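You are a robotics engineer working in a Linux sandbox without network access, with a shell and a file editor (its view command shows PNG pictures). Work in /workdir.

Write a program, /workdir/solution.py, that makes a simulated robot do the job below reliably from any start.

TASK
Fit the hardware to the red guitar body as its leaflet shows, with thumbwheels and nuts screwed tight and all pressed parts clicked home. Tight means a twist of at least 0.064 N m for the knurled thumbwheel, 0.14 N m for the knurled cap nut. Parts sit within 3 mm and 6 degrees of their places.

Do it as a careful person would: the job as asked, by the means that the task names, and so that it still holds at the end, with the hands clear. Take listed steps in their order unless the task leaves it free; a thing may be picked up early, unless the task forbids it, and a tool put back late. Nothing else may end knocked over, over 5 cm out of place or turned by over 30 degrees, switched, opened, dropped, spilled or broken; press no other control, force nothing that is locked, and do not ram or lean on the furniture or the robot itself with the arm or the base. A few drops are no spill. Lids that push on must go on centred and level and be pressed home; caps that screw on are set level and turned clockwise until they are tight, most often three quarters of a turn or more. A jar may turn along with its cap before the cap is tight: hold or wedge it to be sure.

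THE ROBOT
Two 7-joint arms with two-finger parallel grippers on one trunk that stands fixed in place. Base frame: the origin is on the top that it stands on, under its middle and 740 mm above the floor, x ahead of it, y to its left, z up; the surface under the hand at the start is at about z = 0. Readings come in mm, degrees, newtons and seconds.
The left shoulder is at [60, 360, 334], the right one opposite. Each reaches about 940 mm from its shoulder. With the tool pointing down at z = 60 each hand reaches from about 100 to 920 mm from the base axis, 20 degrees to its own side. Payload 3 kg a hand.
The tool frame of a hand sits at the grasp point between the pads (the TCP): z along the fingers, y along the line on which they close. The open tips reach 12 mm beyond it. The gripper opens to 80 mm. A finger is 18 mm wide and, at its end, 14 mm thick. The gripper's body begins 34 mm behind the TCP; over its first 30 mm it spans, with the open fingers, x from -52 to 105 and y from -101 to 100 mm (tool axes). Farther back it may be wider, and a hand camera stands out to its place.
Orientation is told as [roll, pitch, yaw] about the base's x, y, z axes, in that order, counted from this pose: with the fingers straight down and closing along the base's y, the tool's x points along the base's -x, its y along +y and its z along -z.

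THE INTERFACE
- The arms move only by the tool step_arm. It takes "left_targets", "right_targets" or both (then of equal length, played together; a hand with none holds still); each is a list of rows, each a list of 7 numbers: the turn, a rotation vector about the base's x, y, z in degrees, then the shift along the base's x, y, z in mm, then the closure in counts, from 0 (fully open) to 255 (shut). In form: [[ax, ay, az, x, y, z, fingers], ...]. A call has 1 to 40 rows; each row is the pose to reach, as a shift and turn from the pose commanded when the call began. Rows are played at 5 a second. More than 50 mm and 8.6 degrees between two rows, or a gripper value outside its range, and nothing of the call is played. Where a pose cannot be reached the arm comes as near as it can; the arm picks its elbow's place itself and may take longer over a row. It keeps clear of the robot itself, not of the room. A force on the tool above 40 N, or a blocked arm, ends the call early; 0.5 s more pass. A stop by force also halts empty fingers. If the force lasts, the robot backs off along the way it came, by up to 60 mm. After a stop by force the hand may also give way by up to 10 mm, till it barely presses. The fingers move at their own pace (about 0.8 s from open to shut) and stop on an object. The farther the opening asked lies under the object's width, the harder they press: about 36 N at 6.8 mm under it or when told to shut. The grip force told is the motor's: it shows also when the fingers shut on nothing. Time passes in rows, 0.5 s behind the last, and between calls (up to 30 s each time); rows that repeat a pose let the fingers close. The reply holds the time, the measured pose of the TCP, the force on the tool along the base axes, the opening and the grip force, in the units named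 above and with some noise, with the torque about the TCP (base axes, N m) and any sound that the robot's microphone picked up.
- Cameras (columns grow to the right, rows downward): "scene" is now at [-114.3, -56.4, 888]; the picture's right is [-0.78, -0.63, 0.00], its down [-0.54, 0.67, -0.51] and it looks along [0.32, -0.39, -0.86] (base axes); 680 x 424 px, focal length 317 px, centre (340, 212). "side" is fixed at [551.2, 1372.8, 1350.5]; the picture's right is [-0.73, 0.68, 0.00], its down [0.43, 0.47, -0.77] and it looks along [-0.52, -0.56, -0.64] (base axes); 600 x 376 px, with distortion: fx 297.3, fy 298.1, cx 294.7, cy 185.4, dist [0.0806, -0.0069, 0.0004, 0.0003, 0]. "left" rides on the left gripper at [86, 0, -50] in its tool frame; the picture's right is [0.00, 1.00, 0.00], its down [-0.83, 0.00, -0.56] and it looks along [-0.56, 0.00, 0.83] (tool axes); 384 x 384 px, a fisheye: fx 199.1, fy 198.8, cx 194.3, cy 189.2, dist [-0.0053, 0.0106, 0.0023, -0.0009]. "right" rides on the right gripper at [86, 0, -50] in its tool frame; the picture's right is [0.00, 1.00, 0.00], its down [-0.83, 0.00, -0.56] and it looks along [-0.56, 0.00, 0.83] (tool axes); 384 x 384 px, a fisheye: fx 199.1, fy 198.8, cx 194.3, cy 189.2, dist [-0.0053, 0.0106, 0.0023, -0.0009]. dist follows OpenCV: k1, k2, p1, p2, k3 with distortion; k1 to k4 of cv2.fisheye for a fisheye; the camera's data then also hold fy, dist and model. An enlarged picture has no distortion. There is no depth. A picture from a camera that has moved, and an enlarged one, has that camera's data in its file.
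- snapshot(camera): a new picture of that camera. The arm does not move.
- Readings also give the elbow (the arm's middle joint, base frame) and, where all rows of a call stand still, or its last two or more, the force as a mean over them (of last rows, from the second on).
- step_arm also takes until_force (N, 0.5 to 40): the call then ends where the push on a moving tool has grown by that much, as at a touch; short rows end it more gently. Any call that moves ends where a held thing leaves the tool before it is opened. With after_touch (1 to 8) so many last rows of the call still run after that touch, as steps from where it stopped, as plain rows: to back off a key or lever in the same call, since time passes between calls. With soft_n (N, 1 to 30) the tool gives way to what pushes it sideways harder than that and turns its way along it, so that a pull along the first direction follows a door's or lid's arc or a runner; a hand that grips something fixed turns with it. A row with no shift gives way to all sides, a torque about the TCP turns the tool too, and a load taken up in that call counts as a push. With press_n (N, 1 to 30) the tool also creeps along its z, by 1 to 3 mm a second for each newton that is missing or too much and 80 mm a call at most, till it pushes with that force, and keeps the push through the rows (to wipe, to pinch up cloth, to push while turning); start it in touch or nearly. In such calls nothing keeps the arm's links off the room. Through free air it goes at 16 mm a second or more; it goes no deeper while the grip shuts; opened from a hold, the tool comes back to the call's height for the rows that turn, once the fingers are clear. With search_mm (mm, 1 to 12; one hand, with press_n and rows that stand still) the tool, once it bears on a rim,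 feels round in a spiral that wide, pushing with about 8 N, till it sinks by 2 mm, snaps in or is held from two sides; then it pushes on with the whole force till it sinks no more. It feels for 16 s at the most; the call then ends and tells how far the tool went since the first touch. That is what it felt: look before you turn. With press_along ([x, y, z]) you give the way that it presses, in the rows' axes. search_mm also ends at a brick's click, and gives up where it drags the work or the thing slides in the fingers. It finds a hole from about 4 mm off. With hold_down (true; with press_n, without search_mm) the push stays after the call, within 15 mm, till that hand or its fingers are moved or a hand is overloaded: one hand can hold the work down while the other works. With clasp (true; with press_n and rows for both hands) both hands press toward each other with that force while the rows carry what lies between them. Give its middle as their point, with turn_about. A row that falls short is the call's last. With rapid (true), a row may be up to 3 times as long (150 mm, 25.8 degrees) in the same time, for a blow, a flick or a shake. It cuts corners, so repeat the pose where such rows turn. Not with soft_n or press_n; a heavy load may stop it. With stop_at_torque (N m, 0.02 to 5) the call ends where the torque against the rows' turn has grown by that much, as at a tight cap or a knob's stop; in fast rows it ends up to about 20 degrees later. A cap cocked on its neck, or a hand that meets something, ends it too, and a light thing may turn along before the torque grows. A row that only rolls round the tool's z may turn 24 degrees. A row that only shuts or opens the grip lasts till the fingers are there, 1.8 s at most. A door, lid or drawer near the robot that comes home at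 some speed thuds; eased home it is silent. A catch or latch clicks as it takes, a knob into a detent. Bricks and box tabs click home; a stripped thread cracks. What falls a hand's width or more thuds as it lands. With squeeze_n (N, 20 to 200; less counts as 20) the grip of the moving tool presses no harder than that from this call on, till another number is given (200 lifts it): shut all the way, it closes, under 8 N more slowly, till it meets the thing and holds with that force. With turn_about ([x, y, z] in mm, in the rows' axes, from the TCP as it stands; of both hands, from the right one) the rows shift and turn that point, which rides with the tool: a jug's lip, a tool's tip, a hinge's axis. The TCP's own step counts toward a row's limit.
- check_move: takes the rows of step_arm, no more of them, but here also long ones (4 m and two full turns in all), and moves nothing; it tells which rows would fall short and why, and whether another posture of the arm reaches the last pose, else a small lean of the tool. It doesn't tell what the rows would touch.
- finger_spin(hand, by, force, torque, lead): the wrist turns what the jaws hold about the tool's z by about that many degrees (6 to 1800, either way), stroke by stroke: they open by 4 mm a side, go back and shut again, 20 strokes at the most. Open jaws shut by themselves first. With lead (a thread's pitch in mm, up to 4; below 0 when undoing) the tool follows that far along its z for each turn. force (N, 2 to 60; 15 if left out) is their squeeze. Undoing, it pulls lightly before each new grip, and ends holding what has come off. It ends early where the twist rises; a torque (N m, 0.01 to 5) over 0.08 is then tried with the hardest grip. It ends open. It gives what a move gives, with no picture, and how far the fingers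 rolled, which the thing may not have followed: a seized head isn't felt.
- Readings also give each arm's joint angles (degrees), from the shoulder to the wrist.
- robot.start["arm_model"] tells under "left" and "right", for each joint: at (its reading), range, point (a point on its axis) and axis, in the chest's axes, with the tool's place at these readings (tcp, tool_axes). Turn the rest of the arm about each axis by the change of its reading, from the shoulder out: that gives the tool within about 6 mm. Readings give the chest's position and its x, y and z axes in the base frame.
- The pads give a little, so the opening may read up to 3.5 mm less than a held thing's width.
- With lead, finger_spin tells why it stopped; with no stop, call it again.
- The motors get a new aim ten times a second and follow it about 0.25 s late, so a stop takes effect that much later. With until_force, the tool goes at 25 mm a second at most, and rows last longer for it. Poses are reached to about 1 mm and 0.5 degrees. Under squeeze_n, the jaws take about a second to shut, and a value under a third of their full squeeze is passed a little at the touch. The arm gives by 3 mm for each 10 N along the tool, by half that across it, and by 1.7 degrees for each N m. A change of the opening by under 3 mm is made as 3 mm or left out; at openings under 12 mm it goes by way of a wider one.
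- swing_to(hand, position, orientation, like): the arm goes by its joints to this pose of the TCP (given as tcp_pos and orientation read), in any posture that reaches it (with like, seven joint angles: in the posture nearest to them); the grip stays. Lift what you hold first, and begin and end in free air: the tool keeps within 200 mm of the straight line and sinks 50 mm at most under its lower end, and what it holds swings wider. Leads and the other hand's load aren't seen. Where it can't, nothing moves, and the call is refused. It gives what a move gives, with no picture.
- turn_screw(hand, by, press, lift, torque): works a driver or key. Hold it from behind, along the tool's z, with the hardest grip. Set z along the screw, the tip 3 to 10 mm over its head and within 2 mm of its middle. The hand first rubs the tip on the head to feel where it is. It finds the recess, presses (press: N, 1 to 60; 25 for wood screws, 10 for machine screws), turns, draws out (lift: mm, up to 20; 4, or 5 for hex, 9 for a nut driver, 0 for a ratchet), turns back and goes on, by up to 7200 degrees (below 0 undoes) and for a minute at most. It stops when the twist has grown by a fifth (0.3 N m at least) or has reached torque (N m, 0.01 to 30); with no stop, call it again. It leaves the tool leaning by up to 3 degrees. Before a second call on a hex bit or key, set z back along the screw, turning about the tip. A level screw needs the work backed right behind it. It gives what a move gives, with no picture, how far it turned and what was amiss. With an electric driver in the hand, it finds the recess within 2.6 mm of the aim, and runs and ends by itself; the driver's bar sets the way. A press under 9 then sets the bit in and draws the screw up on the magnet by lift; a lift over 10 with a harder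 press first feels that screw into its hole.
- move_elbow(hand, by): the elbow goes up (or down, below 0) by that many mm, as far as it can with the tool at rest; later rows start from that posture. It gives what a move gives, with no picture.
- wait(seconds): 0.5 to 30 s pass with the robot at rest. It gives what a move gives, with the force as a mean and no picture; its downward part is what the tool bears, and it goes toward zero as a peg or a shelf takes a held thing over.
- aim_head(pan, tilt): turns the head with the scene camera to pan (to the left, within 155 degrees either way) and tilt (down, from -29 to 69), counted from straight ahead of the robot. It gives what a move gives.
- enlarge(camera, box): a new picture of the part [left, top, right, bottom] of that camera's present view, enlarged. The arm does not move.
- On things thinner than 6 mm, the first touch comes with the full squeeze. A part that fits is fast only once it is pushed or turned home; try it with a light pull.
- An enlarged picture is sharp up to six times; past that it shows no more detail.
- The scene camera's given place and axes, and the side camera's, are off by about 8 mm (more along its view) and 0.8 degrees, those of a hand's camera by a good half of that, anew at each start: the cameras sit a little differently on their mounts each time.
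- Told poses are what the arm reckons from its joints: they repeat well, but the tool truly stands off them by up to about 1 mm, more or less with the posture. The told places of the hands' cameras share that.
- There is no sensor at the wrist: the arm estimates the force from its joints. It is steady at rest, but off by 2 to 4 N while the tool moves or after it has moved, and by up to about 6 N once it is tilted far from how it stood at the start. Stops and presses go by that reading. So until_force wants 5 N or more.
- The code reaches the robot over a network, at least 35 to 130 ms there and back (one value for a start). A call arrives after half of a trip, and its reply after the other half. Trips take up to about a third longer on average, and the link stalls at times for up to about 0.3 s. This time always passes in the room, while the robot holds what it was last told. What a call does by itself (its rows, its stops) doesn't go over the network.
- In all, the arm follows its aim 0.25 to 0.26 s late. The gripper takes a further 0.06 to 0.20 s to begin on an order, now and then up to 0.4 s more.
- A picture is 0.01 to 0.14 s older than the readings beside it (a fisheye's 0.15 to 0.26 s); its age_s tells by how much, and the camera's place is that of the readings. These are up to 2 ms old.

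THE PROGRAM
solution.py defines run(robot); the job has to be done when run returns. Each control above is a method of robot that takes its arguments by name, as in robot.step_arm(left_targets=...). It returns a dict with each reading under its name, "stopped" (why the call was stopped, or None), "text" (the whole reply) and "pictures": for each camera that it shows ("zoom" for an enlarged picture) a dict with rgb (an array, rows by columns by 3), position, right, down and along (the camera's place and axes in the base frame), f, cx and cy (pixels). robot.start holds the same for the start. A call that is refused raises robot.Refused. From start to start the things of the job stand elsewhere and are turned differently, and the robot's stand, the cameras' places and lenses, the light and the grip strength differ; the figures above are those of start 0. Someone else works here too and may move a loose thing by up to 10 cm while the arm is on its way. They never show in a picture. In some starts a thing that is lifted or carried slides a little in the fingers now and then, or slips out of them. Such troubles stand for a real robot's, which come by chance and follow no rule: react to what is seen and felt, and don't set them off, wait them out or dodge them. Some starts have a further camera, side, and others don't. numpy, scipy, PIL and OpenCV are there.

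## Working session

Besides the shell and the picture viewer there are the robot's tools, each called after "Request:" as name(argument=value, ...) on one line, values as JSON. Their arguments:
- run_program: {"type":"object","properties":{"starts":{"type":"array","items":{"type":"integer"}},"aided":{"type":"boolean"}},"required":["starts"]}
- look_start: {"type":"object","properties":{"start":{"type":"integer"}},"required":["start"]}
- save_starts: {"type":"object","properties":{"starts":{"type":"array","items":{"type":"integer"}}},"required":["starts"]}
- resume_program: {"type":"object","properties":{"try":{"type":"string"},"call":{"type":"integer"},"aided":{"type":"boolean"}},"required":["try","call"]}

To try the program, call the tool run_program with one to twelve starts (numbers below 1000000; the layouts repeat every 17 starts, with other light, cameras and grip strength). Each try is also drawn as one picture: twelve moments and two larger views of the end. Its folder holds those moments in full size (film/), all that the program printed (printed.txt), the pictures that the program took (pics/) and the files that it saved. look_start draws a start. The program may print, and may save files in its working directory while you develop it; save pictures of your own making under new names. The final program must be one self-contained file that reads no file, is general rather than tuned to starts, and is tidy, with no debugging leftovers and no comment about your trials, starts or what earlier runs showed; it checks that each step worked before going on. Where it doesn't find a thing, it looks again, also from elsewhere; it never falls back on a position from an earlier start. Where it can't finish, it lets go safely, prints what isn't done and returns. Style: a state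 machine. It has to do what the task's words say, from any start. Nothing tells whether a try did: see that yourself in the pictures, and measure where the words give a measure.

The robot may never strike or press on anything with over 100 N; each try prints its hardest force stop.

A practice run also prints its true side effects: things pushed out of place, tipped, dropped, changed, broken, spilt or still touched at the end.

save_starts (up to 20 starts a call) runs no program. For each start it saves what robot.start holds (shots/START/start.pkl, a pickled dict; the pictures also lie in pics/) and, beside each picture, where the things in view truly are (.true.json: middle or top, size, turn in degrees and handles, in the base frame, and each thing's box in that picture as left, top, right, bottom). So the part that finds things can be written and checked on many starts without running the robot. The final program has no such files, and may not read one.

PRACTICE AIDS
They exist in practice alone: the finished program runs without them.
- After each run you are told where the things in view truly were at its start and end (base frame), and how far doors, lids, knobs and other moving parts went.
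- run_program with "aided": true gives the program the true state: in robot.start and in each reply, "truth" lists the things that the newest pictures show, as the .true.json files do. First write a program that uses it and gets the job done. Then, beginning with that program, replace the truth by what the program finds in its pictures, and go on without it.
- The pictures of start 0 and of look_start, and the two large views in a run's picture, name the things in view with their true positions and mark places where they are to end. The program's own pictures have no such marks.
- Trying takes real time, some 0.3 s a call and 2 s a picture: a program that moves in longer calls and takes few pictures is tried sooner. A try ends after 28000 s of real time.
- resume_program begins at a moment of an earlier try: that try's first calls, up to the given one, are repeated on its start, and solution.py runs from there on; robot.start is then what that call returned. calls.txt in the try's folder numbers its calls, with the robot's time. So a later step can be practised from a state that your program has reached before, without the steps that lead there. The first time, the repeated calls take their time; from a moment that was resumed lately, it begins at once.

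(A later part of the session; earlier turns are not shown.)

```bash
cd /workdir && cat src/00_head.py src/10_kin.py src/20_shape.py
```

```text
"""Fits the hardware to the red guitar body in the order of its leaflet.

Lengths are in mm and angles in degrees. Poses are 4 x 4 matrices in the robot's base frame.
"""
import copy
import itertools
from collections import Counter
from dataclasses import dataclass, field, replace
from enum import Enum
from functools import cache, cached_property, partial

import cv2
import numpy as np
from scipy.optimize import least_squares
from scipy.spatial.transform import Rotation

UP = np.array([0.0, 0.0, 1.0])
FINGERS_DOWN = np.diag([-1.0, 1.0, -1.0, 1.0])


class Setback(Exception):
    """A step did not work; the state machine decides how to go on."""


def pose(x=0.0, y=0.0, z=0.0, yaw=0.0, pitch=0.0, roll=0.0):
    angles = np.radians((yaw, pitch, roll))
    (a, c, e), (b, d, f) = np.cos(angles).tolist(), np.sin(angles).tolist()
    return np.array([[a * c, a * d * f - b * e, a * d * e + b * f, x], [b * c, b * d * f + a * e, b * d * e - a * f, y],
                     [-d, c * f, c * e, z], [0, 0, 0, 1]])


def twist(v):
    """The pose given by a shift and a rotation vector."""
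    T = np.eye(4)
    T[:3, :3] = cv2.Rodrigues(np.radians(np.asarray(v[3:], float)))[0]
    T[:3, 3] = v[:3]
    return T


def inverse(T):
    return np.linalg.inv(T)


def carry(T, points):
    """Points of a frame, seen from outside it; T may be a stack of poses."""
    return points @ np.swapaxes(T[..., :3, :3], -1, -2) + (T[..., None, :3, 3] if T.ndim > 2 else T[:3, 3])


def raised(T, height):
    return pose(z=height) @ T


def heading(T):
    return np.degrees(np.arctan2(T[1, 0], T[0, 0]))


def lean(T):
    return np.degrees(np.arccos(np.clip(T[2, 2], -1, 1)))


def turn_between(A, B):
    return Rotation.from_matrix(B[:3, :3] @ A[:3, :3].T).as_rotvec(degrees=True)


def apart(A, B):
    return np.linalg.norm(A[:2, 3] - B[:2, 3])


def unit(v):
    return v / np.maximum(np.linalg.norm(v, axis=-1, keepdims=True), 1e-9)


def dot(a, b):
    return (a * b).sum(-1)


# ---------------------------------------------------------------------------------- kinematics

class Kinematics:
    """One arm as a chain of links; joint angles are given as the robot reads them."""

    LINKS = ((0, 0, 0), (0, 0, -90), (0, 316, 90), (82.5, 0, 90), (-82.5, 384, -90), (0, 0, 90), (88, 0, 90))
    TOOL = pose(z=207, yaw=135)
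    SIGNS = {"right": (1, 1, 1, -1, 1, -1, 1), "left": (-1, 1, -1, -1, -1, -1, -1)}
    OFFSET = np.array((0, 0, 0, 0, 0, 180, 45))
    # Balls that cover the arm: link, centre in that link's frame, radius.
    BALLS = np.array([
        (0, 0, 0, -284, 85), (0, -70, 0, -284, 85), (0, 0, 0, -214, 70), (1, 0, 0, -164, 60), (1, 0, -20, -104, 60),
        (1, 0, -55, -44, 60), (1, 0, -72, 0, 62), (2, 0, 0, 72, 62), (2, 0, 0, 0, 60), (2, 0, -51, 50, 60),
        (2, 0, -106, 20, 60), (2, 0, -166, 0, 60), (3, 0, 0, -90, 60), (3, 40, 25, -45, 60), (3, 82, 55, 0, 62),
        (4, 0, 0, 55, 62), (4, 0, 0, 0, 60), (4, -42, 45, 25, 60), (4, -82, 90, 0, 60), (5, 0, 0, -234, 58),
        (5, 0, 30, -184, 50), (5, 0, 75, -134, 35), (5, 0, 85, -79, 38), (5, 0, 80, 0, 55), (5, 0, 35, 0, 52),
        (6, 0, 0, 5, 52), (6, 44, 14, 0, 52), (6, 88, 39, 0, 50), (6, 88, -11, 0, 50), (7, 0, 0, 76, 46)], float)

    def __init__(self, start, side):
        model = start["arm_model"][side]
        chest = np.eye(4)
        chest[:3, :3], chest[:3, 3] = np.transpose(start["chest axes"]), start["chest position"]
        self.shoulder = chest @ pose(*model["point"][0])
        self.low, self.high = np.transpose(model["range"])
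        self.sign = np.array(self.SIGNS[side])
        self.links = [pose(roll=roll) @ pose(x=a, z=d) for a, d, roll in self.LINKS]

    def frames(self, q):
        """The frames of the foot, the seven links and the tool for each row of joint angles."""
        angle = np.radians(np.atleast_2d(q) * self.sign + self.OFFSET)
        turns = np.tile(np.eye(4), (*angle.shape, 1, 1))
        turns[..., 0, 0] = turns[..., 1, 1] = np.cos(angle)
        turns[..., 1, 0], turns[..., 0, 1] = np.sin(angle), -np.sin(angle)
        chain = [np.tile(self.shoulder, (len(angle), 1, 1))]
        for joint, link in enumerate(self.links):
            chain.append(chain[-1] @ link @ turns[:, joint])
        return np.stack(chain + [chain[-1] @ self.TOOL], 1)

    def balls(self, frames):
        T = frames[:, self.BALLS[:, 0].astype(int)]
        return np.einsum("nkij,kj->nki", T[..., :3, :3], self.BALLS[:, 1:4]) + T[..., :3, 3]

    def room_to_limits(self, q):
        return np.minimum(q - self.low, self.high - q).min(-1)

    def reach(self, tools):
        """Roughly how far each of a stack of tool poses lies within the arm's reach, both near and far."""
        to_shoulder = self.shoulder[:3, 3] - (tools @ inverse(self.TOOL))[:, :3, 3]
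        square = dot(to_shoulder, to_shoulder) + 88 ** 2
        across = np.linalg.norm(np.cross(to_shoulder, tools[:, :3, 2]), axis=1)
        beside = np.linalg.norm(to_shoulder[:, :2], axis=1) - np.interp(to_shoulder[:, 2], (40, 110), (272, 200))
        return np.min([708 - np.sqrt(square - 176 * across), np.sqrt(square - 140 * across) - 205, beside / 4], 0)

    def postures(self, T, step=2.0):
        """All postures that reach a tool pose, sampled along the last joint."""
        flange = inverse(self.shoulder) @ T @ inverse(self.TOOL)
        x7, y7, z7, origin = flange[:3].T
        last = np.arange(self.low[6], self.high[6], step)
        a7 = np.radians(np.tile(last, 4) * self.sign[6] + self.OFFSET[6])[:, None]
        wrist_way, shoulder_way = np.repeat([[1, 1, -1, -1], [1, -1, 1, -1]], len(last), 1)
        x6, z6 = np.cos(a7) * x7 - np.sin(a7) * y7, np.sin(a7) * x7 + np.cos(a7) * y7
        back = 88 * x6 - origin
        upper, fore = np.hypot(316, 82.5), np.hypot(384, 82.5)
        with np.errstate(invalid="ignore"):
            inner = np.arccos((upper ** 2 + fore ** 2 - dot(back, back)) / (2 * upper * fore))
            a4 = inner - np.pi - np.arctan(82.5 / 316) - np.arctan(82.5 / 384)
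            c, s = np.cos(a4)[:, None], np.sin(a4)[:, None]
            across, along = 82.5 - 82.5 * c - 316 * s, 82.5 * s - 316 * c - 384
            u, v = dot(back, x6), -back @ z7
            a6 = np.arctan2(u, v) + wrist_way * np.arccos(along[:, 0] / np.hypot(u, v))
            z5 = np.sin(a6)[:, None] * x6 - np.cos(a6)[:, None] * z7
            x5 = np.cos(a6)[:, None] * x6 + np.sin(a6)[:, None] * z7
            x4 = (back - along * z5) / across
            a5 = np.arctan2(-dot(x5, np.cross(x4, z5)), dot(x5, x4))
            x3, z3 = c * x4 - s * z5, s * x4 + c * z5
            a2 = shoulder_way * np.arccos(np.clip(z3[:, 2], -1, 1))
            a1 = np.arctan2(shoulder_way * z3[:, 1], shoulder_way * z3[:, 0])
            x2 = np.c_[np.cos(a1) * np.cos(a2), np.sin(a1) * np.cos(a2), -np.sin(a2)]
            a3 = np.arctan2(x3[:, 1] * np.cos(a1) - x3[:, 0] * np.sin(a1), dot(x3, x2))
            q = (np.degrees(np.c_[a1, a2, a3, a4, a5, a6, a7]) - self.OFFSET) * self.sign
            middle = (self.low + self.high) / 2
            q = (q - middle + 180) % 360 - 180 + middle
            return q[self.room_to_limits(q) > 2]

    def follow(self, q, T, rounds=6):
        """The postures that the arm comes to when it moves its tool to T by the least joint travel."""
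        q = np.array(q, float)
        for _ in range(rounds):
            frames = self.frames(q)
            tool, axes = frames[:, -1], frames[:, 1:8, :3, 2] * self.sign[:, None]
            miss = np.c_[(T[:3, 3] - tool[:, :3, 3]) / 200,
                         Rotation.from_matrix(T[:3, :3] @ np.swapaxes(tool[:, :3, :3], 1, 2)).as_rotvec()]
            J = np.concatenate([np.cross(axes, tool[:, None, :3, 3] - frames[:, 1:8, :3, 3]) / 200, axes], 2)
            step = (J @ np.linalg.solve(np.swapaxes(J, 1, 2) @ J + 1e-4 * np.eye(6), miss[..., None]))[..., 0]
            q += np.degrees(step * np.minimum(1, 0.2 / np.abs(step).max(1, keepdims=True).clip(1e-9)))
        return q, np.linalg.norm(miss, axis=1) * 200 < 1


# ---------------------------------------------------------------------------------- shapes

@dataclass
class Block:
    """An upright prism over a rectangle with rounded corners. With foot == top it is a flat outline."""
    x: float
    y: float
    length: float
    width: float
    corner: float
    foot: float
    top: float

    def outline(self, spacing=2.0):
        """Points round the block and their outward normals."""
        a, b, r = self.length / 2 - self.corner, self.width / 2 - self.corner, self.corner
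        points, normals = [], []
        for quarter in range(4):
            turn = pose(yaw=90 * quarter)[:2, :2]
            count = max(0, int(2 * b / spacing))
            side = np.c_[np.full(count, a + r), (2 * (np.arange(count) + 0.5) / max(count, 1) - 1) * b]
            steps = max(3, int(np.pi * r / 2 / spacing)) if r else 0
            angle = (np.arange(steps) + 0.5) * np.pi / 2 / max(steps, 1)
            arc = np.c_[np.cos(angle), np.sin(angle)]
            points.append(np.r_[side, arc * r + (a, b)] @ turn.T)
            normals.append(np.r_[np.tile((1, 0), (count, 1)), arc] @ turn.T)
            a, b = b, a
        return np.vstack(points) + (self.x, self.y), np.vstack(normals)

    def distance(self, points):
        """Distance from the outline, seen from above; below zero inside it."""
        dx = np.abs(points[..., 0] - self.x) - (self.length / 2 - self.corner)
        dy = np.abs(points[..., 1] - self.y) - (self.width / 2 - self.corner)
        return np.hypot(np.maximum(dx, 0), np.maximum(dy, 0)) + np.minimum(np.maximum(dx, dy), 0) - self.corner

    def tangent_points(self, eye):
        """Where the block's upright sides turn away from an eye."""
        rim, _ = self.outline(0.4)
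        middle = np.array([self.x, self.y]) - eye[:2]
        if self.distance(eye) < 20:
            return []
        sideways = unit(rim - eye[:2]) @ (middle[::-1] * (-1, 1))
        return rim[[sideways.argmin(), sideways.argmax()]]

    def holds(self, points):
        return (self.distance(points) < -0.2) & (points[..., 2] > self.foot) & (points[..., 2] < self.top - 0.2)


@dataclass
class Plate(Block):
    """A block with a free outline, given counterclockwise."""
    corners: tuple = ()

    def outline(self, spacing=2.0):
        points, normals = [], []
        for a, b in zip(self.corners, np.roll(self.corners, -1, 0)):
            count = max(1, round(np.linalg.norm(b - a) / spacing))
            points.append(a + (np.arange(count)[:, None] + 0.5) / count * (b - a))
            normals.append(np.tile(unit(b - a)[::-1] * (1, -1), (count, 1)))
        return np.vstack(points), np.vstack(normals)


def disc(x, y, diameter, foot, top=None):
    return Block(x, y, diameter, diameter, diameter / 2, foot, foot if top is None else top)


def patch(x, y, length, width, z):
    return Block(x, y, length, width, 0, z, z)


def at_height(points, z):
    return np.c_[points, np.full(len(points), float(z))]


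def box_skin(low, high, spacing):
    """Points on the faces of a box."""
    axes = [np.linspace(a, b, int(np.ceil((b - a) / spacing)) + 1) for a, b in zip(low, high)]
    points = np.stack(np.meshgrid(*axes), -1).reshape(-1, 3)
    return points[((points == low) | (points == high)).any(1)]


def hand_boxes(gap):
    """The gripper's body, its camera and, last, its fingers, as boxes in the tool frame."""
    boxes = [((-14, -93, -40), (14, 93, -34)), ((-20, -102, -160), (20, 102, -40)), ((-32, -45, -115), (32, 45, -75)),
             ((-52, -18, -90), (-20, 18, -45)), ((20, -14, -100), (105, 14, -58)), ((72, -14, -85), (95, 14, -48.7))]
    for half_width, inner, outer, back, front in ((9, 0, 14.5, -6, 12), (9, 8, 20, -14, -6), (10, 10, 27, -34, -14)):
        boxes.append(((-half_width, gap / 2 + inner, back), (half_width, gap / 2 + outer, front)))
        boxes.append(((-half_width, -gap / 2 - outer, back), (half_width, -gap / 2 - inner, front)))
    return np.array(boxes, float)


@cache
def hand_skin():
    """Points on one shut finger, and on those faces of the hand and the wrist that may meet something."""
    boxes = hand_boxes(0)
    body = [box_skin(np.maximum(low, (-200, -200, high[2] - 25)), high, 13) for low, high in boxes[:-6]]
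    wrist = [at_height(disc(0, 0, 100, 0).outline(15)[0], z) for z in (-110, -160, -210)]
    return np.vstack([box_skin(low, high, 6.1) for low, high in boxes[-6::2]]), np.vstack(body + wrist)


@dataclass
class Shape:
    """A rigid thing: solid blocks, and marks (holes, dots) on them. Its origin lies under its middle."""
    blocks: list
    marks: list = field(default_factory=list)

    def __post_init__(self):
        self.outlines = [(block, *block.outline(max(1.0, min(block.length, block.width, 30) / 12)))
                         for block in self.blocks + self.marks]

    def hides(self, points, eye):
        rays = points[:, None] + np.geomspace(0.6, 90, 30)[:, None] * unit(eye - points)[:, None]
        return np.any([block.holds(rays).any(1) for block in self.blocks] or [np.zeros(len(points))], 0)

    def edges(self, eye):
        """Points and tangents of the edges that an eye sees, all in the shape's own frame."""
        points, tangents = [], []
        for block, rim, normals in self.outlines:
            along = at_height(normals[:, ::-1] * (-1, 1), 0)
            points.append(at_height(rim, block.top))
            tangents.append(along)
            if block.top > block.foot:
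                facing = dot(eye[:2] - rim, normals) > 0
                points.append(at_height(rim[facing], block.foot))
                tangents.append(along[facing])
                if block.corner > 3 and block.top - block.foot > 3:
                    for spot in block.tangent_points(eye):
                        points.append(np.array([(*spot, z) for z in np.arange(block.foot + 1, block.top - 0.9, 1.2)]))
                        tangents.append(np.tile(UP, (len(points[-1]), 1)))
        points, tangents = np.vstack(points), np.vstack(tangents)
        hidden = self.hides(points, eye)
        return points[~hidden], tangents[~hidden]


@dataclass
class Assembly:
    """Shapes that stand on a common floor, and screens that may hide them, each with its pose."""
    members: list
    screens: list

    def edges(self, eye):
        found = [(T, *shape.edges(carry(inverse(T), eye))) for shape, T in self.members]
        points = np.vstack([carry(T, points) for T, points, _ in found])
        tangents = np.vstack([tangents @ T[:3, :3].T for T, _, tangents in found])
        shown = points[:, 2] > -0.1
        for shape, T in self.members + self.screens:
            shown[shown] = ~shape.hides(carry(inverse(T), points[shown]), carry(inverse(T), eye))
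        return points[shown], tangents[shown]
```

```bash
cd /workdir && cat src/25_parts.py src/30_room.py
```

```text
# ---------------------------------------------------------------------------------- the kit

# The guitar's frame lies on its top, in the middle of the bridge pickup's cavity, with y toward the neck.
GUITAR_TOP = 50.0
GUITAR_OUTLINE = np.array([
    (-122, -150), (-94, -163), (-52, -174), (-8, -179), (48, -176), (106, -156), (120, -145), (141, -120), (151, -88),
    (150, -56), (138, -20), (111, 24), (105, 49), (105, 77), (117, 112), (122, 140), (123, 164), (112, 198), (99, 219), (83, 226),
    (67, 221), (59, 202), (56, 176), (44, 164), (36, 178), (28, 184), (-28, 184), (-36, 176), (-43, 152), (-52, 147),
    (-60, 150), (-76, 171), (-88, 180), (-100, 178), (-114, 162), (-121, 130), (-111, 62), (-112, 36), (-120, 10),
    (-144, -34), (-152, -74), (-145, -115)], float)
GUITAR_CAVITIES = [patch(0, 0, 71.4, 39.4, 0), patch(0, 88, 71.4, 39.4, 0), patch(-78, 78, 27.9, 49.9, 0),
                   patch(-92, -66, 26.9, 141.6, 0), disc(88, 147, 17.4, 0), disc(-42, -142.8, 14.3, 0)]
GUITAR_FIXTURES = Shape(
    [block for x in (-1, 1) for block in (disc(37 * x, -44, 11, 0, 3.2), disc(37 * x, -44, 4, 3.2, 21),
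                                          disc(41 * x, -90, 6, 0, 23.3), disc(41 * x, 0, 3, 0, 5.6),
                                          disc(41 * x, 88, 3, 0, 5.6), disc(-92, -66 + 78.5 * x, 3, 0, 3.5))]
    + [block for x, y in ((-65.7, 120), (-64.9, 39)) for block in (disc(x, y, 13, 0, 5), disc(x, y, 3.5, 5, 10))]
    + [disc(x, y, 20.5, -50, -21.5) for x, y in ((-122, 54), (117, 63), (0, -195), (0, 198))])
GUARD_OUTLINE = (
    (51.3, 17.9), (48.9, 22.1), (45.3, 25.1), (41.2, 26.9), (34.9, 27.8), (26.5, 27.1), (3.5, 23.5), (-22.1, 21.9),
    (-29.3, 20.8), (-35.7, 18.7), (-40.9, 15.2), (-44.5, 10.9), (-47.3, 6.2), (-49.8, 0.6), (-51.9, -6.2),
    (-53.4, -12.8), (-53.3, -17.5), (-51.6, -21.1), (-47.9, -23.6), (-40.4, -25.3), (-30, -25.9), (3.7, -25.3),
    (33.2, -27.7), (42, -27.2), (47.8, -25.2), (52.2, -20.1), (54.3, -12.8), (54.7, -5.1), (54.4, 3.2), (53, 12.7))
POTS = (-57, -19, 19, 57)
SADDLES = np.arange(-2.5, 3)


@dataclass
class Grip:
    """Two faces of a part that the pads can take, `width` apart; on a round part their `length` is 0.

    To fit the part, the fingertips go to the height `tips`, up to `near` mm from the faces' middle.
    A grip without that height serves only to move the part.
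    """
    width: float
    length: float
    foot: float
    top: float
    tips: float = None
    near: float = 0.0
    frame: np.ndarray = field(default_factory=pose)

    @cached_property
    def face(self):
        """Points midway between the two faces."""
        return np.array([(x, 0, z) for x in np.linspace(-0.5, 0.5, 1 + int(self.length / 3)) * self.length
                         for z in np.linspace(self.foot, self.top, 5)])


# Colours as they differ from the mat's, on the scale of View.tones: lightness, red over green, green over blue.
STEEL, BLACK, GOLD, CREAM = (0.5, 0.21, -0.05), (-0.4, 0.16, -0.08), (0.1, 0.38, 0.56), (0.5, 0.23, 0.02)
WHITE, NAVY, ORANGE, GLARE = (0.7, 0.2, -0.12), (-0.2, 0.02, -0.28), (-0.1, 0.63, 0.84), (0.6, 0.15, 0.1)


@dataclass(eq=False)
class Kind:
    """A kind of part. It looks the same after each turn by `symmetry` degrees; 0 stands for a round part.

    It is laid out at the height `rest`. A fingertip can drag it by its `crown`.
    """
    name: str
    colour: tuple
    shape: Shape
    symmetry: int
    grips: list
    rest: float = 0.0
    crown: Block = None

    def turns(self, step=10):
        return range(0, 360, self.symmetry or step)

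    @property
    def height(self):
        return max(block.top for block in self.shape.blocks + self.shape.marks)

    @property
    def body(self):
        return max(self.shape.blocks, key=lambda block: block.length * block.width)

    @cached_property
    def probes(self):
        """Points on the part that have its colour."""
        rim, normals = self.body.outline()
        return at_height(rim - min(2.2, self.body.width / 12) * normals, self.body.top)

    @property
    def radius(self):
        return self.body.length / 2

    def distance(self, points):
        """Room to the side of the part or, counted threefold, above it."""
        return np.maximum(self.body.distance(points), 3 * (points[..., 2] - self.height))


def holes(spacing, diameter, z, y=0.0):
    return [disc(side * spacing / 2, y, diameter, z) for side in (-1, 1)]


def pickup(name, colour):
    poles = [disc(x, y, 4.6, 20.6) for x in (-25, 25) for y in (-9, 9)]
    return Kind(name, colour, Shape([Block(0, 0, 70, 38, 2, 0, 19.6)], poles), 180,
                [Grip(38, 66, 0, 19.6, 13.5, 10), Grip(70, 34, 0, 19.6, frame=pose(yaw=90))], crown=patch(0, 0, 68, 36, 19.6))


TAILPIECE = Kind("tailpiece", GOLD, Shape([Block(0, 0, 102, 19.2, 9.6, 0, 13)], holes(82, 6.5, 13)), 180,
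                 [Grip(19, 82, 0, 13, 2, 12)], crown=patch(0, 0, 94, 17, 13))
THUMBWHEEL = Kind("thumbwheel", STEEL, Shape([disc(0, 0, 21, 0, 7)], [disc(0, 0, 5.4, 7)]), 0, [Grip(21, 0, 0, 7, 1.5)])
BRIDGE = Kind("bridge", STEEL, Shape(
    [Block(0, 0, 88.4, 15.2, 7.6, 0, 11)] + [Block(10.4 * k, -0.7 * k, 8.5, 4, 0, 14.4, 14.5) for k in SADDLES],
    holes(74, 4.7, 11) + [patch(10.4 * k, 0, 9.2, 11.5, 11) for k in SADDLES]), 180,
    [Grip(15, 73, 0, 11, 2, 9)], crown=patch(0, 0, 82, 13, 11))
CAP_NUT = Kind("cap nut", GOLD, Shape([disc(0, 0, 17.4, 0, 13.4)]), 0, [Grip(17.5, 0, 0, 13, 3)])
BATTERY = Kind("battery", NAVY, Shape([Block(-1.75, 0, 45, 26, 2, 0, 16.6)], [patch(13.35, 0, 10.8, 22.6, 17)]), 360,
               [Grip(26.5, 42, 0, 17, 11, 6), Grip(48.5, 25, 0, 17, frame=pose(yaw=90))], crown=patch(-2, 0, 43, 24, 17))
BLACK_PICKUP, GOLD_PICKUP = pickup("black pickup", BLACK), pickup("gold pickup", GOLD)
PICKGUARD = Kind("pickguard", WHITE,
                 Shape([Plate(0, 0, 106, 50, 15, 0, 3, np.array(GUARD_OUTLINE))], holes(81, 4.3, 3, -13)), 360,
                 [Grip(48, 6, -3, 3, -2.5, frame=pose(-16, -1.7, yaw=2))], rest=14)
RING = Kind("pickup ring", CREAM,
            Shape([Block(0, 0, 92, 48, 3, 0, 7)], holes(82, 3.7, 7) + [patch(0, 0, 71.5, 39.4, 7)]), 180,
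            [Grip(4.3, 20, 0, 7, 3, frame=pose(y=side * 21.85)) for side in (1, -1)], rest=14)
SWITCH = Kind("toggle switch", CREAM,
              Shape([disc(0, 0, 16, 0, 14), disc(0, 0, 32, 14, 16), disc(0, 0, 15, 16, 25), disc(0, 0, 4, 25, 36)]), 0,
              [Grip(15.5, 0, 16, 25, 17), Grip(4, 0, 25, 36)])
JACK = Kind("output jack", GOLD,
            Shape([disc(0, 0, 13, 0, 14), disc(0, 0, 30, 14, 16), disc(0, 0, 15.7, 16, 25.2)], [disc(0, 0, 5.6, 25.2)]), 0,
            [Grip(16, 0, 16, 25.2, 17)])
PANEL = Kind("control panel", STEEL, Shape(
    [Block(0, 0, 170.6, 34.4, 17.2, 12, 14.2)] + [block for x in POTS for block in (
        disc(x, 0, 23, 0, 12), disc(x, 0, 11.5, 14.2, 16.7), disc(x, 0, 5.3, 16.7, 29.5))], holes(157, 3.4, 14.2)), 180,
    [Grip(43.3, 0, 16.7, 29.5, 17.5, frame=pose(yaw=90)), Grip(34, 90, 4, 14.2)])
SWITCH_CAP = Kind("switch cap", ORANGE, Shape([disc(0, 0, 10.7, 0, 12.5)], [disc(0, 0, 5, 18)]), 0,
                  [Grip(10.7, 0, 0, 12.5, 4)], rest=22)
KNOB = Kind("knob", BLACK, Shape([disc(0, 0, 19.6, 0, 14)], [disc(0, 0, 12.2, 18.2)]), 0, [Grip(20, 0, 0, 15, 4)],
            crown=disc(0, 0, 12.2, 18.2))


@dataclass(eq=False)
class Part:
    """A part that has been seen, with its pose in the base frame. It is `sighted` once it was seen from close above."""
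    kind: Kind
    pose: np.ndarray
    score: float = 0.0
    sighted: bool = False
    fitted: bool = False
    tries: int = 0


@dataclass(eq=False)
class Seat:
    """A part's place in the guitar's frame, and how the part goes in.

    Counted from the seated height, the part meets its posts or its hole at `entry` and first rests at `catch`.
    It is screwed down to `torque`, or it snaps home under the fingertips at `press`: their x, y, yaw and opening.
    """
    step: int
    kind: Kind
    pose: np.ndarray
    entry: float
    catch: float = 0.0
    torque: float = 0.0
    press: tuple = None
    done: bool = False


def leaflet():
    """The seats in the order of the leaflet's steps."""
    middle = (0, 0, 0, 0)
    return [Seat(2, TAILPIECE, pose(0, -90), 23.3),
            *(Seat(2, THUMBWHEEL, pose(x, -44, 3.2), 17.8, 3.3, torque=0.09) for x in (37, -37)),
            Seat(3, BRIDGE, pose(0, -44, 10.2), 10.8),
            *(Seat(3, CAP_NUT, pose(x, -90, 13), 10.3, 6.4, torque=0.19) for x in (41, -41)),
            Seat(4, BATTERY, pose(-78, 78, -15.6, yaw=-90), 15.6, 5.3),
            Seat(4, BLACK_PICKUP, pose(0, 0, -11), 11),
            Seat(4, GOLD_PICKUP, pose(0, 88, -11), 11),
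            Seat(5, PICKGUARD, pose(-78.3, 79.4, 5, yaw=90.55), 5, 1.8, press=(0, -13, 90, 74)),
            Seat(5, RING, pose(0, 0), 8.6, 5.8, press=(0, 0, 90, 74)),
            Seat(5, RING, pose(0, 88), 8.6, 5.8, press=(0, 0, 90, 74)),
            Seat(6, SWITCH, pose(88, 147, -14), 14, 1.5, press=middle),
            Seat(6, JACK, pose(-42, -142.8, -14), 14, 1.5, press=middle),
            Seat(6, PANEL, pose(-92, -66, -12, yaw=90), 12, 1.2, press=(0, 0, 90, 30)),
            Seat(7, SWITCH_CAP, pose(88, 147, 11), 12, 2, press=middle),
            *(Seat(7, KNOB, pose(-92, -66 + y, 4.7), 12.8, 1.6, press=middle) for y in POTS)]


# ---------------------------------------------------------------------------------- the room

class Room:
    """The workstation round the guitar: its walls, its two leaflets and all that lies on the bench."""

    BENCH_EDGE = -55
    WALL_AHEAD, WALL_RIGHT = 369, -454                     # in the guitar's frame
    LEAFLETS = ((165.5, -189, 233, 56.5, 345), (79, 499, 1050, 0, 320))   # front, from y, to y, foot, top

    def __init__(self):
        self.guitar = None
        self.parts = []
        self.clutter = []
        self.arm_feet = []
        self.tried = []          # where a part lay, and the tool pose that was tried on it there

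    @property
    def loose(self):
        return [part for part in self.parts if not part.fitted]

    @property
    def guitar_outline(self):
        return carry(self.guitar, at_height(GUITAR_OUTLINE, 0))

    def distance(self, points, graze=0.0):
        """Distance from the walls, the leaflets on their stands and the robot's camera mast.

        The leaflets' card needs less of a margin than the rest, by `graze`.
        """
        d = np.hypot(points[..., 0] + 15, points[..., 1]) - 65
        if self.guitar is None:
            return d
        x, y, z = np.moveaxis(carry(inverse(self.guitar), points) + (0, 0, GUITAR_TOP), -1, 0)
        d = np.minimum(d, np.minimum(self.WALL_AHEAD - x, y - self.WALL_RIGHT))
        for front, first, last, foot, top in self.LEAFLETS:
            before, beside = (front - x) * 0.866 + (z - foot) * 0.5, np.maximum(first - y, y - last)
            sheet = np.maximum(np.maximum(before, np.maximum(foot - z, z - top)), beside + np.clip(-before - 12, 0, 60))
            stand = np.maximum(np.maximum(front - x - 0.5, beside - 9.5), 3 * (z - foot))
            d = np.minimum(d, np.minimum(sheet + graze, stand))
        return d

    def from_feet(self, points):
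        """Distance from the space round the arms' feet that the robot keeps its hands out of."""
        x, y = (points[..., axis, None] - np.array(self.arm_feet)[:, axis] for axis in (0, 1))
        return np.maximum(np.hypot(x, y) - 104.5, x - 100.5).min(-1)

    def is_free(self, grid, floor, foot_radius=75):
        """Which cells of a plan lie where a part can stand at that height: on the guitar's top, or off it."""
        outline = self.guitar_outline[:, 1::-1] - grid[0, 0, 1::-1]
        cell = grid[1, 0, 0] - grid[0, 0, 0]
        guitar = cv2.fillPoly(np.zeros(grid.shape[:2], np.uint8), [np.round(outline / cell).astype(np.int32)], 1)
        free = (guitar == (floor >= GUITAR_TOP)) & (self.distance(grid) > 0) & (grid[..., 0] > self.BENCH_EDGE)
        for x, y in self.arm_feet:
            free &= np.hypot(grid[..., 0] - x, grid[..., 1] - y) > foot_radius
        for peg in GUITAR_FIXTURES.blocks[-4:]:
            free &= peg.distance(carry(inverse(self.guitar), grid)) > 3
        return free

    def solids(self, without=None):
        """The corner points of every known solid on the bench."""
        yield self.guitar_outline
        yield from self.clutter
        for shape, T in [(GUITAR_FIXTURES, self.guitar)] + [(p.kind.shape, p.pose) for p in self.parts if p is not without]:
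            for block, rim, _ in shape.outlines:
                yield carry(T, at_height(rim, block.top))


class Relief:
    """The heights round a place on the bench, and how far a hand keeps from them."""

    SIZE = 660

    def __init__(self, room, centre, without=None, cell=0.6):
        self.room, self.cell, self.corner = room, cell, centre[:2] - self.SIZE * cell / 2
        heights = np.zeros((self.SIZE, self.SIZE), np.float32)
        for solid in sorted(room.solids(without), key=lambda solid: solid[:, 2].max()):
            cv2.fillPoly(heights, [np.round((solid[:, 1::-1] - self.corner[::-1]) / self.cell).astype(np.int32)],
                         np.ceil(2 * solid[:, 2].max() - 0.1) / 2)
        self.levels = []
        for level in np.unique(heights[heights > 0]):
            solid = (heights >= level).astype(np.uint8)
            outside, inside = (cv2.distanceTransform(mask, cv2.DIST_L2, 5) for mask in (1 - solid, solid))
            self.levels.append((level, ((outside - inside) * self.cell).ravel()))

    def distance(self, points, floor=True):
        """Room to the side; room above counts threefold, since heights are known better."""
        cells = np.clip(np.round((points[..., :2] - self.corner) / self.cell).astype(int), 0, self.SIZE - 1)
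        cells = cells[..., 0] * self.SIZE + cells[..., 1]
        d = np.minimum(self.room.distance(points, graze=4), 8 * points[..., 2] - 3 if floor else np.inf)
        d = np.minimum(d, self.room.from_feet(points) + 20)
        for level, sideways in self.levels:
            d = np.minimum(d, np.maximum(sideways[cells], 3 * (points[..., 2] - level)))
        return d

    def finger_clearance(self, tools, gaps):
        """How far the fingers keep from everything, for each of a stack of tool poses and their openings."""
        finger = hand_skin()[0] + np.multiply.outer(gaps, (0, 0.5, 0))[..., None, :]
        return np.minimum(*(self.distance(carry(tools, finger * (1, side, 1))).min(1) for side in (1, -1)))

    def clearance(self, tools, gaps, part=None):
        """The same for the whole hand. Of a part that it is to take, only the fingers may come near."""
        body = carry(tools, hand_skin()[1])
        free = np.minimum(self.distance(body), 4 * self.room.from_feet(body))
        if part:
            free = np.minimum(free, part.kind.distance(carry(inverse(part.pose), body)))
        return np.minimum(free.min(1), self.finger_clearance(tools, gaps))
```

```bash
cd /workdir && cat src/40_view.py src/45_search.py
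```

```text
# ---------------------------------------------------------------------------------- seeing

CAMERA = np.array([[0, -0.8269, -0.5623, 86.2], [1, 0, 0, 0], [0, -0.5623, 0.8269, -50.85], [0, 0, 0, 1]])


class View:
    """An undistorted picture of a hand camera. `error` holds that camera's mounting error and tilt."""

    def __init__(self, picture, error, gap):
        self.rgb, self.f = picture["rgb"], picture["f"]
        self.centre = np.array([picture["cx"], picture["cy"]])
        self.told = np.eye(4)
        self.told[:3] = np.transpose([picture[key] for key in ("right", "down", "along", "position")])
        self.told[:3, :3] = Rotation.from_matrix(self.told[:3, :3]).as_matrix()
        self.correct(error)
        self.open = np.ones(self.rgb.shape[:2], np.uint8)
        for low, high in hand_boxes(gap)[np.r_[:2, -6:0]]:
            skin = carry(self.tool, box_skin(low - 0.7, high + 0.7, 30))
            ahead = skin[(skin - self.eye) @ self.camera[:3, 2] > 5]
            cv2.fillConvexPoly(self.open, cv2.convexHull(np.round(self.project(ahead)).astype(np.int32)), 0)
        self.open[:3] = self.open[-3:] = self.open[:, :3] = self.open[:, -3:] = 0

    def correct(self, error):
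        level = self.told.copy()
        level[:3, :3] = twist((0, 0, 0, *error[6:]))[:3, :3] @ level[:3, :3]
        self.camera, self.tool = level @ twist(error[:6]), level @ inverse(CAMERA)
        self.eye = self.camera[:3, 3]

    def project(self, points):
        local = (points - self.eye) @ self.camera[:3, :3]
        return self.f * local[..., :2] / np.maximum(local[..., 2:], 1e-3) + self.centre

    def shows(self, points):
        """Whether points lie in the picture, and not behind the camera's own hand."""
        return self.sample(self.open, points)[..., 0] > 0

    def without(self, outline):
        """The view without what lies behind an outline."""
        view = copy.copy(self)
        view.open = cv2.fillPoly(self.open.copy(), [np.round(self.project(outline).clip(-1e4, 1e4)).astype(np.int32)], 0)
        return view

    def scale(self, point):
        """Pixels for each mm at a point."""
        return self.f / np.linalg.norm(point - self.eye)

    @cached_property
    def tones(self):
        """The picture on a scale on which equal contrasts are equal steps, in light and in shadow."""
        return cv2.GaussianBlur(np.log(self.rgb.astype(np.float32) + 12), (0, 0), 1.0)

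    @cached_property
    def grain(self):
        return edge_field(self.tones, 2.5)

    @cached_property
    def tints(self):
        """The picture's colours as they differ from those of the green mat near by."""
        tints = self.tones @ np.float32([[1 / 3, 1, 0], [1 / 3, -1, 1], [1 / 3, 0, -1]])
        mat = np.float32((tints[..., 1:2] < -0.025) & (tints[..., 2:] > 0.05)) * self.open[..., None]
        small = cv2.resize(np.dstack([tints * mat, mat]), None, fx=0.125, fy=0.125, interpolation=cv2.INTER_AREA)
        near = cv2.GaussianBlur(small, (0, 0), 3 * self.f / self.eye[2]) + 0.01 * small.mean((0, 1)) + 1e-9
        return tints - cv2.resize(near[..., :3] / near[..., 3:], self.open.shape[::-1])

    def slide(self, point, z):
        """Moves a point along its line of sight to the height z."""
        return self.eye + (point - self.eye) * (z - self.eye[2]) / (point[2] - self.eye[2])

    def sample(self, image, points):
        return pick(image, self.project(points))

    def find_edges(self, image, points, tangents, reach, rising=False):
        """Searches across model edges for the image's edges: their pixels, normals and strengths."""
        pixels = self.project(points)
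        along = unit(self.project(points + 0.1 * tangents) - pixels)
        across = np.c_[-along[:, 1], along[:, 0]]
        reach = max(2.5, reach * self.scale(points.mean(0)))
        steps = np.arange(-np.ceil(reach) - 1, np.ceil(reach) + 1.1, 0.5)
        lines = pixels[:, None] + steps[:, None] * across[:, None]
        profile = sum(pick(image, lines + side * along[:, None]) for side in (-1.5, 0, 1.5)) / 3
        slope, steps = profile[:, 4:] - profile[:, :-4], steps[2:-2]
        slope = slope[..., 0] if rising else np.linalg.norm(slope, axis=2)
        peaks = (slope[:, 1:-1] >= slope[:, :-2]) & (slope[:, 1:-1] > slope[:, 2:])
        best = 1 + np.argmax(peaks * slope[:, 1:-1] * np.exp(-0.5 * (steps[1:-1] / reach) ** 2), 1)
        before, peak, after = (slope[np.arange(len(best)), best + k] for k in (-1, 0, 1))
        shift = steps[best] + np.clip(0.25 * (before - after) / np.minimum(before - 2 * peak + after, -1e-6), -0.5, 0.5)
        return pixels + shift[:, None] * across, across, peak * peaks.any(1) * self.shows(points)


def pick(image, pixels):
    """The image's values at these pixels, with the channels last."""
    grid = np.clip(pixels, -10, 5000).astype(np.float32).reshape(len(pixels), -1, 2)
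    values = cv2.remap(image, grid[..., 0], grid[..., 1], cv2.INTER_LINEAR, borderMode=cv2.BORDER_REPLICATE)
    return values.reshape(*pixels.shape[:-1], -1)


def edge_field(tones, blur):
    """Two channels that hold each edge's direction as a doubled angle, with a length of about 1 on a clear edge."""
    gx, gy = (cv2.Sobel(tones, cv2.CV_32F, *order, scale=1 / 8) for order in ((1, 0), (0, 1)))
    xx, yy, xy = dot(gx, gx), dot(gy, gy), dot(gx, gy)
    energy = 0.5 * (xx + yy) + cv2.GaussianBlur(xx + yy, (0, 0), blur) * 0.7 + 0.0004
    return np.dstack([xx - yy, 2 * xy]) / energy[..., None]


def ground_grid(centre, half, cell, z):
    """A rectangle of level points round a centre; rows run along x, columns along y."""
    axes = [middle + np.arange(-reach, reach + cell / 2, cell) for middle, reach in zip(centre, np.broadcast_to(half, 2))]
    return np.stack(np.meshgrid(*axes, [z], indexing="ij"), -1)[:, :, 0]


def redness(rgb):
    """A channel in which the lacquer stands out, whatever white glare lies on it."""
    return cv2.GaussianBlur(rgb.astype(np.float32) @ np.float32([1, -2, 1]), (0, 0), 1.0)


def spot_guitar(view):
    """The guitar's rough pose from its red top with the cavities in it, or None."""
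    grid = ground_grid(view.slide(view.eye + view.camera[:3, 2], GUITAR_TOP), 520, 2, GUITAR_TOP)
    red = view.sample(redness(view.rgb) / (view.rgb.mean(2, dtype=np.float32) + 10), grid)[..., 0]
    red = (np.clip(red * 4, -1, 1) * view.shows(grid)).astype(np.float32)
    patch = ground_grid((0, 0), 240, 2, 0)
    best, found = 0.55, None
    for yaw in range(-20, 21, 2):
        body = np.zeros(patch.shape[:2], np.uint8)
        corners = carry(pose(yaw=yaw), at_height(GUITAR_OUTLINE, 0))[:, 1::-1]
        cv2.fillPoly(body, [np.round(corners / 2 + 120).astype(np.int32)], 1)
        local = carry(pose(yaw=-yaw), patch)
        top = body * np.all([cavity.distance(local) > 0 for cavity in GUITAR_CAVITIES], 0)
        template = ((2.0 * top - 1) * cv2.dilate(body, np.ones((15, 15)))).astype(np.float32)
        match = cv2.filter2D(red, -1, template, borderType=cv2.BORDER_CONSTANT) / np.abs(template).sum()
        if match.max() > best:
            best, found = match.max(), pose(*grid[np.unravel_index(match.argmax(), match.shape)], yaw=yaw)
    return found


def fit_guitar(views, cavities, guitar, error, guitar_known=False):
    """Fits a camera's error, and the guitar's pose unless it is known, to the rims of the cavities."""
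    points, normals = (np.vstack(part) for part in zip(*(cavity.outline(3) for cavity in cavities)))
    points, tangents = at_height(points, 0), at_height(normals[:, ::-1] * (-1, 1), 0)
    images = [redness(view.rgb) for view in views]
    spread = np.r_[[8] * 3, [1] * 3, 0.05, 0.05, 0.01, [0.01 if guitar_known else 100] * 3]

    def placed(values):
        for view in views:
            view.correct(values[:9])
        return guitar @ pose(*values[9:11], yaw=values[11])

    def misses(values):
        rim = carry(placed(values), points)
        return np.concatenate([dot(view.project(rim) - pixels, across)[strength > 6]
                               for view, (pixels, across, strength) in zip(views, seen)] + [values / spread])

    values = np.r_[error, 0, 0, 0]
    for reach in (10, 8, 5, 3, 1.5, 0.8, 0.8):
        T = placed(values)
        seen = [view.find_edges(image, carry(T, points), tangents @ T[:3, :3].T, reach, rising=True)
                for view, image in zip(views, images)]
        result = least_squares(misses, values, loss="cauchy", f_scale=max(0.5, reach / 2))
        values = result.x
    shown = sum(view.shows(carry(T, points)).sum() for view in views)
    return placed(values), values[:9], (np.abs(result.fun[:-12]) < 1).sum() / max(shown, 100)


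def edge_match(view, poses, points, tangents):
    """How well a picture's edges follow a shape's edges, for each of a stack of poses."""
    placed = carry(poses, points)
    pixels = view.project(placed)
    along = unit(view.project(carry(poses, points + 0.1 * tangents)) - pixels)
    doubled = np.stack([along[..., 1] ** 2 - along[..., 0] ** 2, -2 * along[..., 0] * along[..., 1]], -1)
    shown = pick(view.open, pixels)[..., 0]
    return (dot(pick(view.grain, pixels), doubled) * shown).sum(1) / np.maximum(shown.sum(1), 0.3 * len(points))


def offsets(**ranges):
    """A stack of small poses: a grid over the named coordinates."""
    return np.array([pose(**dict(zip(ranges, values))) for values in itertools.product(*ranges.values())])


def best_pose(views, shape, poses):
    """Of a stack of poses, the one that suits the pictures best."""
    middle = inverse(poses[len(poses) // 2])
    return poses[np.argmax(sum(edge_match(view, poses, *shape.edges(carry(middle, view.eye))) for view in views))]


def fit_shape(views, shape, start, frame, spread, reaches=(1.2, 0.7, 0.4)):
    """Refines a shape's pose on the pictures' edges. `spread` is the expected shift and turn in the axes of `frame`."""
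    spread, values = np.maximum(spread, 1e-3), np.zeros(6)

    def placed(values):
        return frame @ twist(values) @ inverse(frame) @ start

    def misses(values):
        T = placed(values)
        return np.concatenate([dot(view.project(carry(T, points)) - pixels, across) / view.scale(T[:3, 3]) * weight
                               for view, points, pixels, across, weight in seen] + [0.5 * values / spread])

    for reach in reaches:
        T, seen = placed(values), []
        for view in views:
            points, tangents = shape.edges(carry(inverse(T), view.eye))
            pixels, across, strength = view.find_edges(view.tones, carry(T, points), tangents @ T[:3, :3].T, reach)
            seen.append((view, points, pixels, across, np.sqrt(np.clip(strength / 0.25 - 0.15, 0, 1))))
        values = least_squares(misses, values, loss="cauchy", f_scale=reach / 2, x_scale=spread, max_nfev=12).x
    return placed(values)


def agreement(view, shape, T):
    return edge_match(view, T[None], *shape.edges(carry(inverse(T), view.eye)))[0]


# ---------------------------------------------------------------------------------- finding parts

# Plain shapes match more easily by chance; glare dulls the edges of the gold pickup.
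LEAST_SCORE = {TAILPIECE: 0.7, THUMBWHEEL: 0.7, CAP_NUT: 0.62, PICKGUARD: 0.8, RING: 0.65, GOLD_PICKUP: 0.37}


def colour_miss(tints, colour):
    """How far tints are from a colour; 1 is as far as the light usually takes it. Glare bleaches gold."""
    miss = np.linalg.norm((tints - np.float32(colour)) / np.float32((0.45, 0.1, 0.15)), axis=-1)
    return np.minimum(miss, 1.2 + 0.4 * colour_miss(tints, GLARE)) if colour is GOLD else miss


def draw_plan(views, grid):
    """The bench from above, in two channels of edges and three of tints. Steep views count most."""
    total, cell = np.zeros((*grid.shape[:2], 6), np.float32), grid[1, 0, 0] - grid[0, 0, 0]
    for view in views:
        cells = 8 * np.argwhere(view.shows(grid[::8, ::8]))
        if len(cells):
            window = tuple(slice(max(low - 8, 0), high + 9) for low, high in zip(cells.min(0), cells.max(0)))
            pixels, blur = view.project(grid[window]), max(0.1, 0.5 * cell * view.f / view.eye[2] - 0.6)
            share = pick(cv2.erode(view.open, np.ones((3, 3))), pixels) * unit(view.eye - grid[window])[..., 2:] ** 8
            edges = edge_field(pick(cv2.GaussianBlur(view.tones, (0, 0), blur), pixels), 1.5)
            total[window] += share * np.dstack([edges, pick(view.tints, pixels), np.ones_like(share)])
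    return total[..., :5] / (total[..., 5:] + 0.01)


@cache
def stencils(kind, cell):
    """For each turn of a part, the directions of its main edges and the places of its colour in a plan."""
    points, tangents = kind.shape.edges(np.array([0, 0, 1e4]))
    level = np.abs(points[:, 2] - kind.body.top - 1.5) < 3
    half, made = int(kind.radius * 1.2 / cell) + 3, []
    for yaw in np.arange(0, kind.symmetry or 1, 70 * cell / kind.radius):
        edge, inner = (np.round(carry(pose(yaw=yaw), spots) / cell).astype(int) + half
                       for spots in (points[level], kind.probes))
        x, y, _ = carry(pose(yaw=yaw), tangents[level]).T
        stencil = np.zeros((2 * half + 1, 2 * half + 1, 3), np.float32)
        np.add.at(stencil[..., :2], (edge[:, 0], edge[:, 1]), np.c_[x * x - y * y, -2 * x * y] / len(x))
        np.add.at(stencil[..., 2], (inner[:, 0], inner[:, 1]), 0.5 / len(inner))
        made.append((yaw, stencil))
    return made


def likely_poses(kind, cell, grid, plan, free, count):
    """The poses, seen from above, at which a plan suits a part best."""
    layers = np.dstack([plan[..., :2], np.exp(-colour_miss(plan[..., 2:], kind.colour) ** 2 / 4)])
    layers = cv2.copyMakeBorder(layers, *[len(stencils(kind, cell)[0][1]) // 2] * 4, cv2.BORDER_CONSTANT)
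    best, yaws = np.zeros(free.shape, np.float32), np.zeros(free.shape)
    for yaw, stencil in stencils(kind, cell):
        match = cv2.matchTemplate(layers, stencil, cv2.TM_CCORR) * free
        yaws[match > best], best = yaw, np.maximum(match, best)
    peaks = np.argwhere((best > 0.25) & (best == cv2.dilate(best, np.ones((9, 9)))))
    peaks = sorted(map(tuple, peaks), key=lambda peak: -best[peak])[:count]
    return [pose(*grid[peak][:2], yaw=yaws[peak]) for peak in peaks]


def colour_penalty(views, kind, T):
    """What a part's score loses if it has the wrong colour in every view."""
    misses = []
    for view in views:
        spots = carry(T, kind.probes[~kind.shape.hides(kind.probes, carry(inverse(T), view.eye))])
        if len(spots) > 4 and view.shows(spots).sum() > 4:
            misses.append(colour_miss(np.median(view.sample(view.tints, spots)[view.shows(spots)], 0), kind.colour))
    return 0.2 * max(0, min(misses, default=9) - 0.9) ** 2


def examine(views, kind, T):
    """Refines a part's pose on the views that show it best, and scores it."""
    worth = [view.shows(carry(T, kind.probes)).mean() * unit(view.eye - T[:3, 3])[2] for view in views]
    views = [views[k] for k in np.argsort(worth)[:-4:-1] if worth[k] > 0.35]
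    if colour_penalty(views, kind, T) > 1.5:
        return Part(kind, T)
    steps, floor, stereo = np.arange(-3, 3.1), T[2, 3], len(views) > 1
    perches = np.array([0, THUMBWHEEL.height] if kind in (SWITCH, JACK) and stereo else [0])   # a flange can hide a wheel
    turns = steps[::2] * 30 / kind.radius if kind.symmetry else [0]
    T = best_pose(views, kind.shape, T @ offsets(x=steps, y=steps, z=perches, yaw=turns))
    T = fit_shape(views, kind.shape, T, T, (1.5, 1.5, 0.5 * stereo, 0, 0, 2 * bool(kind.symmetry)), (1.5, 1.5))
    score = np.sort([agreement(view, kind.shape, T) for view in views])[-2:].mean() - colour_penalty(views, kind, T)
    T[2, 3] = min(floor + perches, key=lambda z: abs(z - T[2, 3]))
    return Part(kind, T, score)


def find_parts(views, room, centre, half, wanted, floors=()):
    """Sightings in a rectangle of the bench, where such parts are laid out or else at the heights `floors`."""
    bench_views = [view.without(room.guitar_outline) for view in views]
    plans, found = {}, []
    for kind, count in wanted.items():
        for floor in floors or [kind.rest]:
            showing = views if floor >= GUITAR_TOP else bench_views
            cell = 1.5 if not kind.symmetry else 2 if kind.body.width < 20 else 3
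            z = 4 * round((floor + kind.body.top + 1) / 4)
            if (cell, z) not in plans:
                grid = ground_grid(centre, half, cell, z)
                plans[cell, z] = grid, draw_plan(showing, grid), room.is_free(grid, floor)
            found += [examine(showing, kind, raised(T, floor))
                      for T in likely_poses(kind, cell, *plans[cell, z], 2 * count + 2)]
    return [part for part in found if part.score > LEAST_SCORE.get(part.kind, 0.45)]


def overlap(a, b):
    """Whether two sightings claim the same spot."""
    def inside(a, b):
        return (b.kind.body.distance(carry(inverse(b.pose) @ a.pose, a.kind.probes)) < 0).mean()
    return max(inside(a, b), inside(b, a)) > 0.15


def sift(sightings, wanted, known):
    """The surest sightings that can all be true beside the known parts."""
    parts = []
    for part in sorted(sightings, key=lambda part: -part.score):
        if (sum(other.kind is part.kind for other in parts) < wanted[part.kind]
                and not any(overlap(part, other) for other in parts + known)):
            parts.append(part)
    return parts


def find_clutter(views, room, centre, half):
    """The outlines of what else stands on the bench. A stand ends just under the parts that rest on it."""
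    grid = ground_grid(centre, half, 1.5, 12)
    tints = cv2.GaussianBlur(draw_plan([view.without(room.guitar_outline) for view in views], grid)[..., 2:], (0, 0), 1.5)
    free = room.is_free(grid, 0, foot_radius=150) & (room.distance(grid + 60 * UP) > 45) & (grid[..., 0] > 0)
    for part in room.parts:
        if not part.kind.rest:
            free &= part.kind.body.distance(carry(inverse(part.pose), grid)) > 4
    free = cv2.erode(free.astype(np.uint8), np.ones((7, 7)))
    things = cv2.morphologyEx(free * ((tints[..., 1] > 0.14) | (tints[..., 2] < -0.2)), cv2.MORPH_OPEN, np.ones((13, 13)))
    outlines = []
    for contour in cv2.findContours(things, cv2.RETR_EXTERNAL, cv2.CHAIN_APPROX_SIMPLE)[0]:
        columns, rows = cv2.convexHull(contour)[:, 0].T
        outline = grid[rows, columns, :2]
        rests = [part.kind.rest - 4.5 for part in room.parts
                 if cv2.pointPolygonTest(np.float32(outline), tuple(part.pose[:2, 3]), False) > 0]
        outlines.append(at_height(outline, min(rests, default=30)))
    return outlines
```

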